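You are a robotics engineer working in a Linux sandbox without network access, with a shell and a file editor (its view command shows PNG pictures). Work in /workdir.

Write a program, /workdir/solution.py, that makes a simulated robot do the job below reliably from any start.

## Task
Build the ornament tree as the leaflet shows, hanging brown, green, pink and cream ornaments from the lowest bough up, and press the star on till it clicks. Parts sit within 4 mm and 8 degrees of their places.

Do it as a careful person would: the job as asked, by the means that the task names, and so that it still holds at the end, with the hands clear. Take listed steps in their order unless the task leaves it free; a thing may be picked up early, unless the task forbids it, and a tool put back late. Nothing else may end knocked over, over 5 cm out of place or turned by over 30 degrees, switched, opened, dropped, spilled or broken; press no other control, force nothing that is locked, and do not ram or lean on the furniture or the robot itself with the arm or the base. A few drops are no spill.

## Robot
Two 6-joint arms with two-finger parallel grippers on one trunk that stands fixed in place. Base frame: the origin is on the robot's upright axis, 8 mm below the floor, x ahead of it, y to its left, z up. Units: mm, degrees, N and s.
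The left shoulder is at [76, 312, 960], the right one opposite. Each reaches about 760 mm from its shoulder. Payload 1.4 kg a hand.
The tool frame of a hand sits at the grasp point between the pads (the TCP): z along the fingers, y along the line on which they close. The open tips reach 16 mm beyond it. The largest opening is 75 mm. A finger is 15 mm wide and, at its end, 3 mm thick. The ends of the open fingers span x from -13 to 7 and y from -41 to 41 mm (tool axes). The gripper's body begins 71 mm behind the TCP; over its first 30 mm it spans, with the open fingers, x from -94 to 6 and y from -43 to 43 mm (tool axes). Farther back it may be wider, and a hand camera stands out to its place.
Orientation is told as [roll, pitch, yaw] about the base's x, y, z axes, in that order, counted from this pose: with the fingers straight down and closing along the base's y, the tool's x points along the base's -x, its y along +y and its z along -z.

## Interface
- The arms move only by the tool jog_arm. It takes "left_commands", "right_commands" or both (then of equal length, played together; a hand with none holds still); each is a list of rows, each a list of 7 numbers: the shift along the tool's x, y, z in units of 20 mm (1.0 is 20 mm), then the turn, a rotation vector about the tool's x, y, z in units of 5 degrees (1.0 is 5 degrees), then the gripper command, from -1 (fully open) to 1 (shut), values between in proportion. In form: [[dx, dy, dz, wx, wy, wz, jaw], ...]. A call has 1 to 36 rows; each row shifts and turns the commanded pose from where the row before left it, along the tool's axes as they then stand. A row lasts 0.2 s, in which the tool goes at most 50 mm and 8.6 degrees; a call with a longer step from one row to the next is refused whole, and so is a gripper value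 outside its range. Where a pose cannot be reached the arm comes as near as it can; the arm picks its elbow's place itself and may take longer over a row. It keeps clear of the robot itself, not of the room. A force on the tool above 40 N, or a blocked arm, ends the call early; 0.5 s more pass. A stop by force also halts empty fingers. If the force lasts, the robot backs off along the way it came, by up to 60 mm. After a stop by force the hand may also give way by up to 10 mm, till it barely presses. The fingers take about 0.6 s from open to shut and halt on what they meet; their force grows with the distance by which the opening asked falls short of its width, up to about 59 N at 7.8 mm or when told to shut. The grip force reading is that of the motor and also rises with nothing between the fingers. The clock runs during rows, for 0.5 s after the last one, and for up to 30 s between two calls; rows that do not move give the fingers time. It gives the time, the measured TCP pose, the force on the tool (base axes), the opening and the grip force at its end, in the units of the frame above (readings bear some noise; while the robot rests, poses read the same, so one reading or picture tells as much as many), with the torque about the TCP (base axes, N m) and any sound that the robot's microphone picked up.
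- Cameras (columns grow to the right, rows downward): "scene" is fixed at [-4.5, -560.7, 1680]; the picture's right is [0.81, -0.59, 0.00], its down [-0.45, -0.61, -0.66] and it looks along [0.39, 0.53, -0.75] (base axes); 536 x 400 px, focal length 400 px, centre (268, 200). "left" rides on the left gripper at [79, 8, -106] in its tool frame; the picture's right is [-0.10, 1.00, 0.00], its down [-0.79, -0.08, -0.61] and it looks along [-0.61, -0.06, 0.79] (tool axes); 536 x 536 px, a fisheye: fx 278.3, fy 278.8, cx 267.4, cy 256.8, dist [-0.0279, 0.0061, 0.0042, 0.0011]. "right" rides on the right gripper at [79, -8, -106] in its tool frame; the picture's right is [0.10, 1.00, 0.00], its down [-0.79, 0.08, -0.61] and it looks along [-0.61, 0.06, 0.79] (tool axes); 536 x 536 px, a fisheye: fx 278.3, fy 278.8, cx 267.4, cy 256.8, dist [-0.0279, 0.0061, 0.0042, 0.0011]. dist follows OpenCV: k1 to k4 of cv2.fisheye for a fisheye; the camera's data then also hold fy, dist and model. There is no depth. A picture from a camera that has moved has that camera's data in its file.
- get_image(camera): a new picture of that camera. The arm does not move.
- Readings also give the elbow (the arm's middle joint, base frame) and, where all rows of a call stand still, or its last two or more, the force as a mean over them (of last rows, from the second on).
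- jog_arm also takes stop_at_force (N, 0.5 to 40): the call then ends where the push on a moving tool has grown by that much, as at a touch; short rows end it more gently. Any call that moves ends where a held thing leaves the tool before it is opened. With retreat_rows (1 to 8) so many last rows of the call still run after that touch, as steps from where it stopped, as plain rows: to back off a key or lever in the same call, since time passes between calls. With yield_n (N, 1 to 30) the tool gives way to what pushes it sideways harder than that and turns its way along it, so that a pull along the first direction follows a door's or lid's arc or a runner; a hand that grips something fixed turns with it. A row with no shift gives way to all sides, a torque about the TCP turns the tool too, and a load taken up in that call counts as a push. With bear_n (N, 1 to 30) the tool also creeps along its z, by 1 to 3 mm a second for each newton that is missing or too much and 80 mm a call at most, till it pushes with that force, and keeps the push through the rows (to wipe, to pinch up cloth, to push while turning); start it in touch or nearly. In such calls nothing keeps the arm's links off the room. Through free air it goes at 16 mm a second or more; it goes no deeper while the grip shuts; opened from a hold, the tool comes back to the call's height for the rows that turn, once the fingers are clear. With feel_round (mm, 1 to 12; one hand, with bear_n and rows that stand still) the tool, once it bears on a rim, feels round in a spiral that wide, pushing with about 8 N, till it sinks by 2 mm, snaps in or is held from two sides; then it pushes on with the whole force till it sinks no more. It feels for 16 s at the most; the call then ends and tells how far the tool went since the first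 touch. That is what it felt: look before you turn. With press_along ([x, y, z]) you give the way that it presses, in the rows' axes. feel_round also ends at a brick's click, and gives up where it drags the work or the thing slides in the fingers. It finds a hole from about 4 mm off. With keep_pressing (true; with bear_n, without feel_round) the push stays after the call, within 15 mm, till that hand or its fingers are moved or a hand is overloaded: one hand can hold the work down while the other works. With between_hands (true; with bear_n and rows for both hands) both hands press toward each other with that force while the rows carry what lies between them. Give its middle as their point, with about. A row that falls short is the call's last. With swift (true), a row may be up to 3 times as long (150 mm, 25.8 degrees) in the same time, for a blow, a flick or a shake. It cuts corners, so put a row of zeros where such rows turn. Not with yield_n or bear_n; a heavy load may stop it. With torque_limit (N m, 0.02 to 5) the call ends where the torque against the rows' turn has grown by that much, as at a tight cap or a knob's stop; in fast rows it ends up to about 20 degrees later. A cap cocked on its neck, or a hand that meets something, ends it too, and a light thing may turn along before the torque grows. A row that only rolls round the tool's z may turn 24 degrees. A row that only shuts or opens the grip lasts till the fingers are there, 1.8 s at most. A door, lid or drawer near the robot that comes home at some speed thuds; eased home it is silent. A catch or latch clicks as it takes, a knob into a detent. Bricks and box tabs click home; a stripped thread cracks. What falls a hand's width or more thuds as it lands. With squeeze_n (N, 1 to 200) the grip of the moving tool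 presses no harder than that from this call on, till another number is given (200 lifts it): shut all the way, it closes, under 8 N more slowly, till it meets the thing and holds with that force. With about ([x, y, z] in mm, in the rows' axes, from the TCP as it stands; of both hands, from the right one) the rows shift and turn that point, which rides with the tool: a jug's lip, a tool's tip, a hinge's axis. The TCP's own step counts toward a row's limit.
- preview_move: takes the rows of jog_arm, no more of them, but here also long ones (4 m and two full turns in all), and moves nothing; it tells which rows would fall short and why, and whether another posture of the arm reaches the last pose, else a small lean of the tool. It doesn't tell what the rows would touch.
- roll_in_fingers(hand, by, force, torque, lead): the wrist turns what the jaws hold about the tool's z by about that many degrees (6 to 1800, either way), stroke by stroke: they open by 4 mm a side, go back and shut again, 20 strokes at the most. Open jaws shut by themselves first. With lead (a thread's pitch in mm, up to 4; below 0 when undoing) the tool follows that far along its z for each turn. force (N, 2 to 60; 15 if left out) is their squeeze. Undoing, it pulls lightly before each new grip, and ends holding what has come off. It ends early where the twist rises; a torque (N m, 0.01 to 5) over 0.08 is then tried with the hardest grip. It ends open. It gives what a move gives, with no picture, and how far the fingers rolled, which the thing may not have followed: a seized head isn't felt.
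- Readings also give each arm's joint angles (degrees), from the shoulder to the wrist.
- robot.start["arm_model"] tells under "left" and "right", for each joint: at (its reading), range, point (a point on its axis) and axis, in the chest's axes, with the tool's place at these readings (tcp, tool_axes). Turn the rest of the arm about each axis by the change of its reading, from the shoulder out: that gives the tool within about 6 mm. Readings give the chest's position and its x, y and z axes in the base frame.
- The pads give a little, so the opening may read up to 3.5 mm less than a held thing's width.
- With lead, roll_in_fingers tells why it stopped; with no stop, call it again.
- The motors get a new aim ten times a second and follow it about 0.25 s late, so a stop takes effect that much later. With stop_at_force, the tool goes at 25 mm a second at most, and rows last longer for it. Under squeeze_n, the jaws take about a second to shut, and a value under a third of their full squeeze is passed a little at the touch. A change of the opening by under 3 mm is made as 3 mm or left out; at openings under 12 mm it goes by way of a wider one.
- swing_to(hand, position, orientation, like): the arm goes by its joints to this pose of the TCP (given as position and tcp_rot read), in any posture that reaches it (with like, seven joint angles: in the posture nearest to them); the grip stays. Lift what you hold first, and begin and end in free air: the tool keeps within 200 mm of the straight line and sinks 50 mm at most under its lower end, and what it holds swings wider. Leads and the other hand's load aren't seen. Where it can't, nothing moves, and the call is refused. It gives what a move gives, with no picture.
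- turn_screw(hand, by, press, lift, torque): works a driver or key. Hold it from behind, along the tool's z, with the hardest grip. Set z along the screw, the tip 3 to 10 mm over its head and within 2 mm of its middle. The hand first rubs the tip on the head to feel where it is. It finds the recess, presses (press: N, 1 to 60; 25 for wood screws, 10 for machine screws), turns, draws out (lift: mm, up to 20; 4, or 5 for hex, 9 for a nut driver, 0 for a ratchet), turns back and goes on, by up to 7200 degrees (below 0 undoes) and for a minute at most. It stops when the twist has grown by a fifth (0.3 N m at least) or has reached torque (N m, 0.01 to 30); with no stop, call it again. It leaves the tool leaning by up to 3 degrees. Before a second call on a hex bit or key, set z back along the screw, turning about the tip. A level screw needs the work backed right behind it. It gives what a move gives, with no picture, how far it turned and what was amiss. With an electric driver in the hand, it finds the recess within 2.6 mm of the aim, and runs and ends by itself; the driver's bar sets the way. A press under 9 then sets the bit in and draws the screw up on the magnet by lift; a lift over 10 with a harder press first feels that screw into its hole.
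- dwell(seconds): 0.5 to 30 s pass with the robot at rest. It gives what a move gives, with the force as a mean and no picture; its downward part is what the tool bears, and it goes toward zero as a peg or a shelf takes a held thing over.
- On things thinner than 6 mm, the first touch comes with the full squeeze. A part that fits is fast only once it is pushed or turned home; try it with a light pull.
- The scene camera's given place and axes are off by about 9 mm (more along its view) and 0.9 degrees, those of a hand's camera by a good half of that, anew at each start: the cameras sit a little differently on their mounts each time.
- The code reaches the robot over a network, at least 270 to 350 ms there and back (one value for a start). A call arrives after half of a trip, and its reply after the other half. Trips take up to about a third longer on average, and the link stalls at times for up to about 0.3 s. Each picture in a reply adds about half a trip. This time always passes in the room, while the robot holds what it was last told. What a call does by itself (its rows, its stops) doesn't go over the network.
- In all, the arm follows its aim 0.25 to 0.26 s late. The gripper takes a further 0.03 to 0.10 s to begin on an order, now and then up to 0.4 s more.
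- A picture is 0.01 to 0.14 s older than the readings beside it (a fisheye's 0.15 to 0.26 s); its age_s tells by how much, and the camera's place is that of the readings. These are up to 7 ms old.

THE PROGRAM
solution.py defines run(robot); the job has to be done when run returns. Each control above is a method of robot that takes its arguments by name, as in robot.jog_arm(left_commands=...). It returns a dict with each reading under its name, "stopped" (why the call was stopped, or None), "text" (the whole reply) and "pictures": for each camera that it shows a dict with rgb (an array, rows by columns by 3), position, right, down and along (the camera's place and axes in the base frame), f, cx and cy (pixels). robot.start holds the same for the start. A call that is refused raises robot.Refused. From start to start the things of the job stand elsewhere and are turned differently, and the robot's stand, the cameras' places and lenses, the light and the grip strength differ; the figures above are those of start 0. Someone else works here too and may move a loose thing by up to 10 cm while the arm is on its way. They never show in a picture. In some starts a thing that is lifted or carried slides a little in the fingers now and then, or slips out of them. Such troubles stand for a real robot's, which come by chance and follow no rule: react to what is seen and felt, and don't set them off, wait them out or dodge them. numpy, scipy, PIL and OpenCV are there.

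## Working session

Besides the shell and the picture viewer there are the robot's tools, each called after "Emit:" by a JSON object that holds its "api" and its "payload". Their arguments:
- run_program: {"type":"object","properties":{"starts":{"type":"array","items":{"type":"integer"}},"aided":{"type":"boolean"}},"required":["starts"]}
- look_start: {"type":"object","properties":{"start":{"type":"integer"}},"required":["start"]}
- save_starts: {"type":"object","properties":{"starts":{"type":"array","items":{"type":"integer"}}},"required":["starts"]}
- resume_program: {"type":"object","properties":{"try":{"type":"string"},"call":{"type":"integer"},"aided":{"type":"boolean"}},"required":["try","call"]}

Start 0 reads:
time_s: 0.0
left_position: [252.6, 472.4, 1024.6]
left_tcp_rot: [0.5, 0.0, 0.0]
left_force: [-0.3, 1.4, 0.3]
left_torque: [0.03, -0.03, 0.0]
left_grip_width: 75.0
left_grasp_force: 0.0
left_joint angles: [-35.9, 5.0, 0.0, 89.2, 85.5, 90.4, -35.8]
left_elbow: [95.0, 325.0, 1222.7]
right_position: [267.4, -449.3, 976.0]
right_tcp_rot: [-0.6, 0.0, -0.2]
right_force: [-0.1, -1.5, 0.3]
right_torque: [-0.02, -0.01, 0.0]
right_grip_width: 75.0
right_grasp_force: 0.1
right_joint angles: [-30.5, 4.2, 0.0, 101.2, 74.4, 90.5, -30.2]
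right_elbow: [94.0, -319.9, 1223.0]
chest position: [-0.2, 0.0, 960.1]
chest axes: [[1.0, -0.0001, 0.0], [0.0001, 1.0, 0.0], [0.0, 0.0, 1.0]]
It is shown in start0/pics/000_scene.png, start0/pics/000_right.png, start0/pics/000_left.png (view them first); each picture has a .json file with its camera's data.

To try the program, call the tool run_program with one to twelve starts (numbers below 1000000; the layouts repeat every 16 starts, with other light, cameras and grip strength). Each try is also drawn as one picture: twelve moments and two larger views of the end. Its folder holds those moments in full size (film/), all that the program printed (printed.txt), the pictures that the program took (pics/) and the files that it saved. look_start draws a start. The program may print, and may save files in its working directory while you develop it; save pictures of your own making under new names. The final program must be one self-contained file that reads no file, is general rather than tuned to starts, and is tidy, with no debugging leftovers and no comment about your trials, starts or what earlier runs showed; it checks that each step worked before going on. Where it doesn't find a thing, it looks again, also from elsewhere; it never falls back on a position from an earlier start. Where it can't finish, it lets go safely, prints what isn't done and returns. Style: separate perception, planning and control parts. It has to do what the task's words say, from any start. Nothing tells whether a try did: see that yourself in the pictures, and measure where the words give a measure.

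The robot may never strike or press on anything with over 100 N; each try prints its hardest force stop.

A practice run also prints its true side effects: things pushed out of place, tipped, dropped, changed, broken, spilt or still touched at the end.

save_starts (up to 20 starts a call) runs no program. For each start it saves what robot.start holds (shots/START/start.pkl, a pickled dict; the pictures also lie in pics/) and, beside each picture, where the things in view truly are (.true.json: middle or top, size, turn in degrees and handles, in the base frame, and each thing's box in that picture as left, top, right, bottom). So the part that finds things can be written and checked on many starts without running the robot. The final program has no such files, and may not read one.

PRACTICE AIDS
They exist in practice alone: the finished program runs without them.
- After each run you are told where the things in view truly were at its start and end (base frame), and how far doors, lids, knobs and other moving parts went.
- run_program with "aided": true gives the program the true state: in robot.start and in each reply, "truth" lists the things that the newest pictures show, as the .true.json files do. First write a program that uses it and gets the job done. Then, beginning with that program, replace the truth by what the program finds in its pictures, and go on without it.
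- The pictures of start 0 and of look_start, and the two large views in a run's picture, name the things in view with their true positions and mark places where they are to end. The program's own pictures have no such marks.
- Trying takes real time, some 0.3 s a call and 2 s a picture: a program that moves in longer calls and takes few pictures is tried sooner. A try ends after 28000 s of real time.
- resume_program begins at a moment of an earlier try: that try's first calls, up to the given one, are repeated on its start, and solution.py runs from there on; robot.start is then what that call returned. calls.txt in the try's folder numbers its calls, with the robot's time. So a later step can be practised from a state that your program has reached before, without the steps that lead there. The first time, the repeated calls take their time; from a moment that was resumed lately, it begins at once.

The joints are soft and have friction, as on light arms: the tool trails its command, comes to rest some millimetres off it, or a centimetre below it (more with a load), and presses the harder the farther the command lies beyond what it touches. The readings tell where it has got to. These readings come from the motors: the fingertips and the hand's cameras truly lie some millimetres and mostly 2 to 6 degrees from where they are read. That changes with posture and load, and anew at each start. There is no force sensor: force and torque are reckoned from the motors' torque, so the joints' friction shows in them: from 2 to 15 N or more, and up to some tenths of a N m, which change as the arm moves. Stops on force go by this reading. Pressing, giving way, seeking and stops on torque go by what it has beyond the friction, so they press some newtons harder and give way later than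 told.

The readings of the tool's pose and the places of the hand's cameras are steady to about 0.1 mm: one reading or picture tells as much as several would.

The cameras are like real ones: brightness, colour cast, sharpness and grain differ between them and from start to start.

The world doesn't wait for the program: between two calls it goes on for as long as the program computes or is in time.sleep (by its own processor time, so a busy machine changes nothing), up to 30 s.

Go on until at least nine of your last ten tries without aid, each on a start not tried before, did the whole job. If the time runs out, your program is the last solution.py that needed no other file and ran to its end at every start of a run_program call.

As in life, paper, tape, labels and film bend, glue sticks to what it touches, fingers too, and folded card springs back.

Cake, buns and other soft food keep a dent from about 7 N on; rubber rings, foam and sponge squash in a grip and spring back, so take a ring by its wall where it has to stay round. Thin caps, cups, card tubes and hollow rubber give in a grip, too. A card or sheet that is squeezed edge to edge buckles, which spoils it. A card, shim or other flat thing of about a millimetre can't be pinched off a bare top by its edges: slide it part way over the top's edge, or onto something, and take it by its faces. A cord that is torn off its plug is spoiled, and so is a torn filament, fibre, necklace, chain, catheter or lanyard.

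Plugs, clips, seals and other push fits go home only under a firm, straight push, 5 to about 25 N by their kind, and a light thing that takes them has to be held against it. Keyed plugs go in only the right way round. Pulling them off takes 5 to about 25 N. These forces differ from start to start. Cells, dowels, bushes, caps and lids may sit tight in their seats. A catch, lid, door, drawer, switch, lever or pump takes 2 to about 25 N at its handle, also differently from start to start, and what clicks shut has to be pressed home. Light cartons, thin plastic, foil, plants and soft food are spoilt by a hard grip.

```bash
cd /workdir; ls -laR . | head -50; cat start0/pics/*.json; nproc; free -g
```

```text
.:
total 16
drwxr-xr-x  4 agent agent 4096 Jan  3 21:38 .
drwxr-xr-x 22 root  root  4096 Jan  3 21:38 ..
drwxr-xr-x  2 agent agent 4096 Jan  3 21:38 pics
drwxr-xr-x  3 agent agent 4096 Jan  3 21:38 start0

./pics:
total 8
drwxr-xr-x 2 agent agent 4096 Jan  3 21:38 .
drwxr-xr-x 4 agent agent 4096 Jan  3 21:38 ..

./start0:
total 12
drwxr-xr-x 3 agent agent 4096 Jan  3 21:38 .
drwxr-xr-x 4 agent agent 4096 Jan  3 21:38 ..
drwxr-xr-x 2 agent agent 4096 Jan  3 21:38 pics

./start0/pics:
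total 1036
drwxr-xr-x 2 agent agent   4096 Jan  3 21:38 .
drwxr-xr-x 3 agent agent   4096 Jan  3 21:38 ..
-rw-r--r-- 1 agent agent    271 Jan  1  1970 000_left.json
-rw-r--r-- 1 agent agent 350812 Jan  1  1970 000_left.png
-rw-r--r-- 1 agent agent    274 Jan  1  1970 000_right.json
-rw-r--r-- 1 agent agent 352326 Jan  1  1970 000_right.png
-rw-r--r-- 1 agent agent    196 Jan  1  1970 000_scene.json
-rw-r--r-- 1 agent agent 331263 Jan  1  1970 000_scene.png
{"position": [174.0, 478.9, 1129.9], "right": [0.0967, 0.9952, 0.0091], "down": [0.7882, -0.0821, 0.61], "along": [0.6079, -0.0519, -0.7924], "f": 278.3, "cx": 267.4, "cy": 256.8, "fy": 278.8, "dist": [-0.0279, 0.0061, 0.0042, 0.0011], "model": "fisheye", "age_s": 0.184}{"position": [188.8, -455.8, 1082.6], "right": [-0.0939, 0.9956, -0.0091], "down": [0.7882, 0.0799, 0.6102], "along": [0.6083, 0.0501, -0.7922], "f": 278.3, "cx": 267.4, "cy": 256.8, "fy": 278.8, "dist": [-0.0279, 0.0061, 0.0042, 0.0011], "model": "fisheye", "age_s": 0.186}{"position": [-4.5, -560.7, 1680.0], "right": [0.8055, -0.5926, 0.0], "down": [-0.4472, -0.6079, -0.6561], "along": [0.3888, 0.5285, -0.7547], "f": 400.4, "cx": 268.0, "cy": 200.0, "age_s": 0.082}2
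               total        used        free      shared  buff/cache   available
Mem:               3           0           3           0           0           3
Swap:              0           0           0
```

View /workdir/start0/pics/000_scene.png

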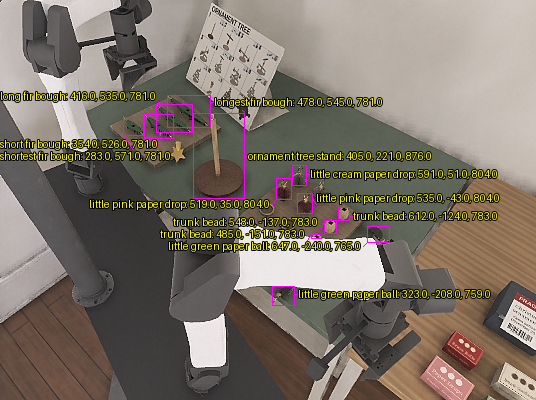

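View /workdir/start0/pics/000_right.png

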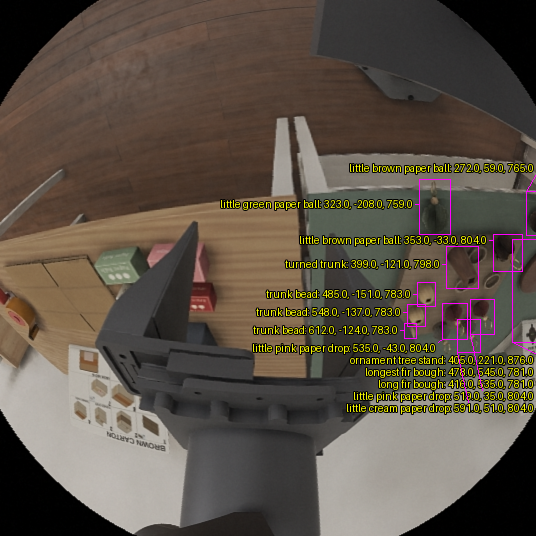

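View /workdir/start0/pics/000_left.png

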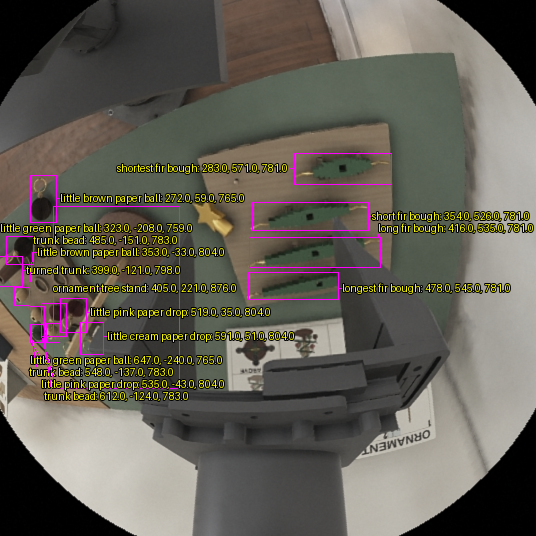

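Emit:
{"api": "save_starts", "payload": {"starts": [0,1,2,3,4,5,6,7,8,9,10,11,12,13,14,15]}}

```text
shots/0: start.pkl, pics/000_scene.true.json, pics/000_right.true.json, pics/000_left.true.json
shots/1: start.pkl, pics/000_scene.true.json, pics/000_right.true.json, pics/000_left.true.json
shots/2: start.pkl, pics/000_scene.true.json, pics/000_right.true.json, pics/000_left.true.json
shots/3: start.pkl, pics/000_scene.true.json, pics/000_right.true.json, pics/000_left.true.json
shots/4: start.pkl, pics/000_scene.true.json, pics/000_right.true.json, pics/000_left.true.json
shots/5: start.pkl, pics/000_scene.true.json, pics/000_right.true.json, pics/000_left.true.json
shots/6: start.pkl, pics/000_scene.true.json, pics/000_right.true.json, pics/000_left.true.json
shots/7: start.pkl, pics/000_scene.true.json, pics/000_right.true.json, pics/000_left.true.json
shots/8: start.pkl, pics/000_scene.true.json, pics/000_right.true.json, pics/000_left.true.json
shots/9: start.pkl, pics/000_scene.true.json, pics/000_right.true.json, pics/000_left.true.json
shots/10: start.pkl, pics/000_scene.true.json, pics/000_right.true.json, pics/000_left.true.json
shots/11: start.pkl, pics/000_scene.true.json, pics/000_right.true.json, pics/000_left.true.json
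shots/12: start.pkl, pics/000_scene.true.json, pics/000_right.true.json, pics/000_left.true.json
shots/13: start.pkl, pics/000_scene.true.json, pics/000_right.true.json, pics/000_left.true.json
shots/14: start.pkl, pics/000_scene.true.json, pics/000_right.true.json, pics/000_left.true.json
shots/15: start.pkl, pics/000_scene.true.json, pics/000_right.true.json, pics/000_left.true.json
```

```bash
cd /workdir; ls -la shots/0 shots/0/pics; cat shots/0/pics/000_scene.true.json; echo; cat shots/0/pics/000_left.true.json; python3 -c "
import pickle
d=pickle.load(open('shots/0/start.pkl','rb'))
for k,v in d.items():
    if k=='pictures':
        for c,p in v.items(): print(c,{a:(b if a!='rgb' else b.shape) for a,b in p.items()})
    else: print(k,repr(v))
"; python3 -c "
import sys,numpy,scipy,cv2,PIL;print(sys.version,numpy.__version__,scipy.__version__,cv2.__version__,PIL.__version__)"; pip list 2>/dev/null; which gcc g++ cc
```

```text
shots/0:
total 2332
drwxr-xr-x  3 agent agent    4096 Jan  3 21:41 .
drwxr-xr-x 18 agent agent    4096 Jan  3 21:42 ..
drwxr-xr-x  2 agent agent    4096 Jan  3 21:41 pics
-rw-r--r--  1 agent agent 2371782 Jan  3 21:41 start.pkl

shots/0/pics:
total 1008
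drwxr-xr-x 2 agent agent   4096 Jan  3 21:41 .
drwxr-xr-x 3 agent agent   4096 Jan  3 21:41 ..
-rw-r--r-- 1 agent agent    271 Jan  1  1970 000_left.json
-rw-r--r-- 1 agent agent 336494 Jan  1  1970 000_left.png
-rw-r--r-- 1 agent agent   2848 Jan  1  1970 000_left.true.json
-rw-r--r-- 1 agent agent    274 Jan  1  1970 000_right.json
-rw-r--r-- 1 agent agent 341345 Jan  1  1970 000_right.png
-rw-r--r-- 1 agent agent   2783 Jan  1  1970 000_right.true.json
-rw-r--r-- 1 agent agent    196 Jan  1  1970 000_scene.json
-rw-r--r-- 1 agent agent 312930 Jan  1  1970 000_scene.png
-rw-r--r-- 1 agent agent   2782 Jan  1  1970 000_scene.true.json
{"time_s": 0.0, "things": [{"name": "ornament tree stand", "centre": [405.0, 221.0, 876.0], "size": [160.0, 160.0, 257.0], "yaw": -66.0, "tilt": 0, "foot_top_z": [748.0, 1005.0], "box": [193, 113, 244, 198]}, {"name": "turned trunk", "centre": [399.0, -121.0, 798.0], "size": [38.0, 38.0, 65.0], "yaw": 27.0, "tilt": 0, "foot_top_z": [766.0, 831.0]}, {"name": "longest fir bough", "centre": [478.0, 545.0, 781.0], "size": [250.0, 26.0, 14.0], "yaw": -82.0, "tilt": 0, "foot_top_z": [774.0, 788.0], "box": [167, 95, 210, 127]}, {"name": "little brown paper ball", "centre": [272.0, 59.0, 765.0], "size": [44.0, 44.0, 77.0], "yaw": 88.0, "tilt": 101, "foot_top_z": [727.0, 803.0]}, {"name": "little brown paper ball", "centre": [353.0, -33.0, 804.0], "size": [44.0, 44.0, 77.0], "yaw": 11.0, "tilt": 0, "foot_top_z": [766.0, 842.0]}, {"name": "trunk bead", "centre": [485.0, -151.0, 783.0], "size": [31.0, 31.0, 35.0], "yaw": -78.0, "tilt": 0, "foot_top_z": [766.0, 801.0], "box": [311, 234, 321, 238]}, {"name": "long fir bough", "centre": [416.0, 535.0, 781.0], "size": [214.0, 26.0, 14.0], "yaw": -82.0, "tilt": 0, "foot_top_z": [774.0, 788.0], "box": [156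, 104, 192, 132]}, {"name": "little green paper ball", "centre": [647.0, -240.0, 765.0], "size": [44.0, 44.0, 77.0], "yaw": -161.0, "tilt": 101, "foot_top_z": [732.0, 799.0], "box": [367, 226, 389, 242]}, {"name": "little green paper ball", "centre": [323.0, -208.0, 759.0], "size": [44.0, 44.0, 77.0], "yaw": 110.0, "tilt": 124, "foot_top_z": [716.0, 803.0], "box": [272, 286, 294, 305]}, {"name": "trunk bead", "centre": [548.0, -137.0, 783.0], "size": [31.0, 31.0, 35.0], "yaw": -78.0, "tilt": 0, "foot_top_z": [766.0, 801.0], "box": [324, 220, 336, 233]}, {"name": "short fir bough", "centre": [354.0, 526.0, 781.0], "size": [174.0, 25.0, 14.0], "yaw": -82.0, "tilt": 0, "foot_top_z": [774.0, 788.0], "box": [144, 114, 173, 138]}, {"name": "little pink paper drop", "centre": [519.0, 35.0, 804.0], "size": [44.0, 44.0, 77.0], "yaw": -78.0, "tilt": 0, "foot_top_z": [766.0, 842.0], "box": [276, 178, 291, 199]}, {"name": "little pink paper drop", "centre": [535.0, -43.0, 804.0], "size": [44.0, 44.0, 77.0], "yaw": -78.0, "tilt": 0, "foot_top_z": [766.0, 842.0], "box": [297, 193, 312, 213]}, {"name": "trunk bead", "centre": [612.0, -124.0, 783.0], "size": [31.0, 31.0, 35.0], "yaw": -78.0, "tilt": 0, "foot_top_z": [766.0, 801.0], "box": [338, 207, 349, 220]}, {"name": "shortest fir bough", "centre": [283.0, 571.0, 781.0], "size": [138.0, 24.0, 14.0], "yaw": -82.0, "tilt": 0, "foot_top_z": [774.0, 788.0], "box": [123, 117, 143, 135]}, {"name": "little cream paper drop", "centre": [591.0, 51.0, 804.0], "size": [44.0, 44.0, 77.0], "yaw": -78.0, "tilt": 0, "foot_top_z": [766.0, 842.0], "box": [292, 165, 306, 185]}]}
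{"time_s": 0.0, "things": [{"name": "ornament tree stand", "centre": [405.0, 221.0, 876.0], "size": [160.0, 160.0, 257.0], "yaw": -66.0, "tilt": 0, "foot_top_z": [748.0, 1005.0], "box": [53, 206, 179, 388]}, {"name": "turned trunk", "centre": [399.0, -121.0, 798.0], "size": [38.0, 38.0, 65.0], "yaw": 27.0, "tilt": 0, "foot_top_z": [766.0, 831.0], "box": [-4, 256, 22, 286]}, {"name": "longest fir bough", "centre": [478.0, 545.0, 781.0], "size": [250.0, 26.0, 14.0], "yaw": -82.0, "tilt": 0, "foot_top_z": [774.0, 788.0], "box": [248, 272, 338, 299]}, {"name": "little brown paper ball", "centre": [272.0, 59.0, 765.0], "size": [44.0, 44.0, 77.0], "yaw": 88.0, "tilt": 101, "foot_top_z": [727.0, 803.0], "box": [30, 175, 56, 222]}, {"name": "little brown paper ball", "centre": [353.0, -33.0, 804.0], "size": [44.0, 44.0, 77.0], "yaw": 11.0, "tilt": 0, "foot_top_z": [766.0, 842.0], "box": [6, 236, 33, 264]}, {"name": "trunk bead", "centre": [485.0, -151.0, 783.0], "size": [31.0, 31.0, 35.0], "yaw": -78.0, "tilt": 0, "foot_top_z": [766.0, 801.0], "box": [14, 287, 29, 305]}, {"name": "long fir bough", "centre": [416.0, 535.0, 781.0], "size": [214.0, 26.0, 14.0], "yaw": -82.0, "tilt": 0, "foot_top_z": [774.0, 788.0], "box": [249, 237, 380, 267]}, {"name": "little green paper ball", "centre": [647.0, -240.0, 765.0], "size": [44.0, 44.0, 77.0], "yaw": -161.0, "tilt": 101, "foot_top_z": [732.0, 799.0], "box": [30, 324, 46, 342]}, {"name": "little green paper ball", "centre": [323.0, -208.0, 759.0], "size": [44.0, 44.0, 77.0], "yaw": 110.0, "tilt": 124, "foot_top_z": [716.0, 803.0], "box": [-20, 220, -3, 253]}, {"name": "trunk bead", "centre": [548.0, -137.0, 783.0], "size": [31.0, 31.0, 35.0], "yaw": -78.0, "tilt": 0, "foot_top_z": [766.0, 801.0], "box": [29, 306, 44, 324]}, {"name": "short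 fir bough", "centre": [354.0, 526.0, 781.0], "size": [174.0, 25.0, 14.0], "yaw": -82.0, "tilt": 0, "foot_top_z": [774.0, 788.0], "box": [252, 202, 368, 230]}, {"name": "little pink paper drop", "centre": [519.0, 35.0, 804.0], "size": [44.0, 44.0, 77.0], "yaw": -78.0, "tilt": 0, "foot_top_z": [766.0, 842.0], "box": [60, 298, 86, 332]}, {"name": "little pink paper drop", "centre": [535.0, -43.0, 804.0], "size": [44.0, 44.0, 77.0], "yaw": -78.0, "tilt": 0, "foot_top_z": [766.0, 842.0], "box": [41, 303, 66, 336]}, {"name": "trunk bead", "centre": [612.0, -124.0, 783.0], "size": [31.0, 31.0, 35.0], "yaw": -78.0, "tilt": 0, "foot_top_z": [766.0, 801.0], "box": [44, 323, 59, 342]}, {"name": "shortest fir bough", "centre": [283.0, 571.0, 781.0], "size": [138.0, 24.0, 14.0], "yaw": -82.0, "tilt": 0, "foot_top_z": [774.0, 788.0], "box": [294, 153, 391, 184]}, {"name": "little cream paper drop", "centre": [591.0, 51.0, 804.0], "size": [44.0, 44.0, 77.0], "yaw": -78.0, "tilt": 0, "foot_top_z": [766.0, 842.0], "box": [80, 322, 103, 354]}]}stopped None
text 'time_s: 0.0\nleft_position: [252.6, 472.4, 1024.6]\nleft_tcp_rot: [0.5, 0.0, 0.0]\nleft_force: [-0.3, 1.4, 0.3]\nleft_torque: [0.03, -0.03, 0.0]\nleft_grip_width: 75.0\nleft_grasp_force: 0.0\nleft_joint angles: [-35.9, 5.0, 0.0, 89.2, 85.5, 90.4, -35.8]\nleft_elbow: [95.0, 325.0, 1222.7]\nright_position: [267.4, -449.3, 976.0]\nright_tcp_rot: [-0.6, 0.0, -0.2]\nright_force: [-0.1, -1.5, 0.3]\nright_torque: [-0.02, -0.01, 0.0]\nright_grip_width: 75.0\nright_grasp_force: 0.1\nright_joint angles: [-30.5, 4.2, 0.0, 101.2, 74.4, 90.5, -30.2]\nright_elbow: [94.0, -319.9, 1223.0]\nchest position: [-0.2, 0.0, 960.1]\nchest axes: [[1.0, -0.0001, 0.0], [0.0001, 1.0, 0.0], [0.0, 0.0, 1.0]]'
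time_s 0.0
left_position [252.6, 472.4, 1024.6]
left_tcp_rot [0.5, 0.0, 0.0]
left_force [-0.3, 1.4, 0.3]
left_torque [0.03, -0.03, 0.0]
left_grip_width 75.0
left_grasp_force 0.0
left_joint angles [-35.9, 5.0, 0.0, 89.2, 85.5, 90.4, -35.8]
left_elbow [95.0, 325.0, 1222.7]
right_position [267.4, -449.3, 976.0]
right_tcp_rot [-0.6, 0.0, -0.2]
right_force [-0.1, -1.5, 0.3]
right_torque [-0.02, -0.01, 0.0]
right_grip_width 75.0
right_grasp_force 0.1
right_joint angles [-30.5, 4.2, 0.0, 101.2, 74.4, 90.5, -30.2]
right_elbow [94.0, -319.9, 1223.0]
chest position [-0.2, 0.0, 960.1]
chest axes [[1.0, -0.0001, 0.0], [0.0001, 1.0, 0.0], [0.0, 0.0, 1.0]]
scene {'position': array([  -4.5, -560.7, 1680. ]), 'right': array([ 0.8055, -0.5926,  0.    ]), 'down': array([-0.4472, -0.6079, -0.6561]), 'along': array([ 0.3888,  0.5285, -0.7547]), 'f': 400.4, 'cx': 268.0, 'cy': 200.0, 'age_s': 0.082, 'rgb': (400, 536, 3)}
right {'position': array([ 188.8, -455.8, 1082.6]), 'right': array([-0.0939,  0.9956, -0.0091]), 'down': array([0.7882, 0.0799, 0.6102]), 'along': array([ 0.6083,  0.0501, -0.7922]), 'f': 278.3, 'cx': 267.4, 'cy': 256.8, 'fy': 278.8, 'dist': array([-0.0279,  0.0061,  0.0042,  0.0011]), 'model': 'fisheye', 'age_s': 0.186, 'rgb': (536, 536, 3)}
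left {'position': array([ 174. ,  478.9, 1129.9]), 'right': array([0.0967, 0.9952, 0.0091]), 'down': array([ 0.7882, -0.0821,  0.61  ]), 'along': array([ 0.6079, -0.0519, -0.7924]), 'f': 278.3, 'cx': 267.4, 'cy': 256.8, 'fy': 278.8, 'dist': array([-0.0279,  0.0061,  0.0042,  0.0011]), 'model': 'fisheye', 'age_s': 0.184, 'rgb': (536, 536, 3)}
arm_model {'left': {'at': [-35.88, 4.99, 0.0, 89.22, 85.54, 90.43, -35.84], 'range': [[-148.0, 173.0], [-88.0, 118.0], [0.0, 0.0], [2.0, 175.0], [-88.0, 88.0], [2.0, 178.0], [-118.0, 118.0]], 'point': [[60.0, 300.0, -40.9], [76.2, 311.7, 0.0], [76.2, 311.7, 0.0], [94.8, 325.1, 263.0], [296.4, 470.9, 304.9], [328.6, 494.3, 231.0], [296.6, 471.4, 195.6]], 'axis': [[0.0, 0.0, -1.0], [-0.5861, 0.8103, 0.0], [0.0, 0.0, 0.0], [-0.5861, 0.8103, 0.0], [-0.5861, 0.8103, 0.0], [0.8103, 0.5861, 0.0044], [0.0008, -0.0086, 1.0]], 'slides': [False, False, False, False, False, False, False], 'tcp': [252.5, 472.5, 64.6], 'tool_axes': [[-1.0, -0.0006, 0.0008], [-0.0006, 1.0, 0.0086], [-0.0008, 0.0086, -1.0]]}, 'right': {'at': [-30.45, 4.18, 0.0, 101.16, 74.4, 90.48, -30.24], 'range': [[-148.0, 173.0], [-88.0, 118.0], [0.0, 0.0], [2.0, 175.0], [-88.0, 88.0], [2.0, 178.0], [-118.0, 118.0]], 'point': [[60.0, -300.0, -40.9], [77.3, -310.1, 0.0], [77.3, -310.1, 0.0], [93.8, -319.9, 263.3], [311.2, -447.7, 256.4], [345.5, -467.9, 182.5], [311.5, -448.2, 147.1]], 'axis': [[0.0, 0.0, 1.0], [0.5068, 0.862, 0.0], [0.0, 0.0, 0.0], [0.5068, 0.862, 0.0], [0.5068, 0.862, 0.0], [-0.862, 0.5068, -0.0046], [-0.0003, -0.0096, -1.0]], 'slides': [False, False, False, False, False, False, False], 'tcp': [267.4, -449.3, 16.1], 'tool_axes': [[-1.0, 0.0038, 0.0003], [0.0038, 0.9999, -0.0096], [-0.0003, -0.0096, -1.0]]}}
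3.13.15 (main, Aug  5 2026, 12:25:43) [GCC 15.3.0] 2.3.5 1.16.1 4.12.0 12.3.0which: no gcc in (/usr/local/sbin:/usr/local/bin:/usr/sbin:/usr/bin:/sbin:/bin)
which: no g++ in (/usr/local/sbin:/usr/local/bin:/usr/sbin:/usr/bin:/sbin:/bin)
which: no cc in (/usr/local/sbin:/usr/local/bin:/usr/sbin:/usr/bin:/sbin:/bin)
```

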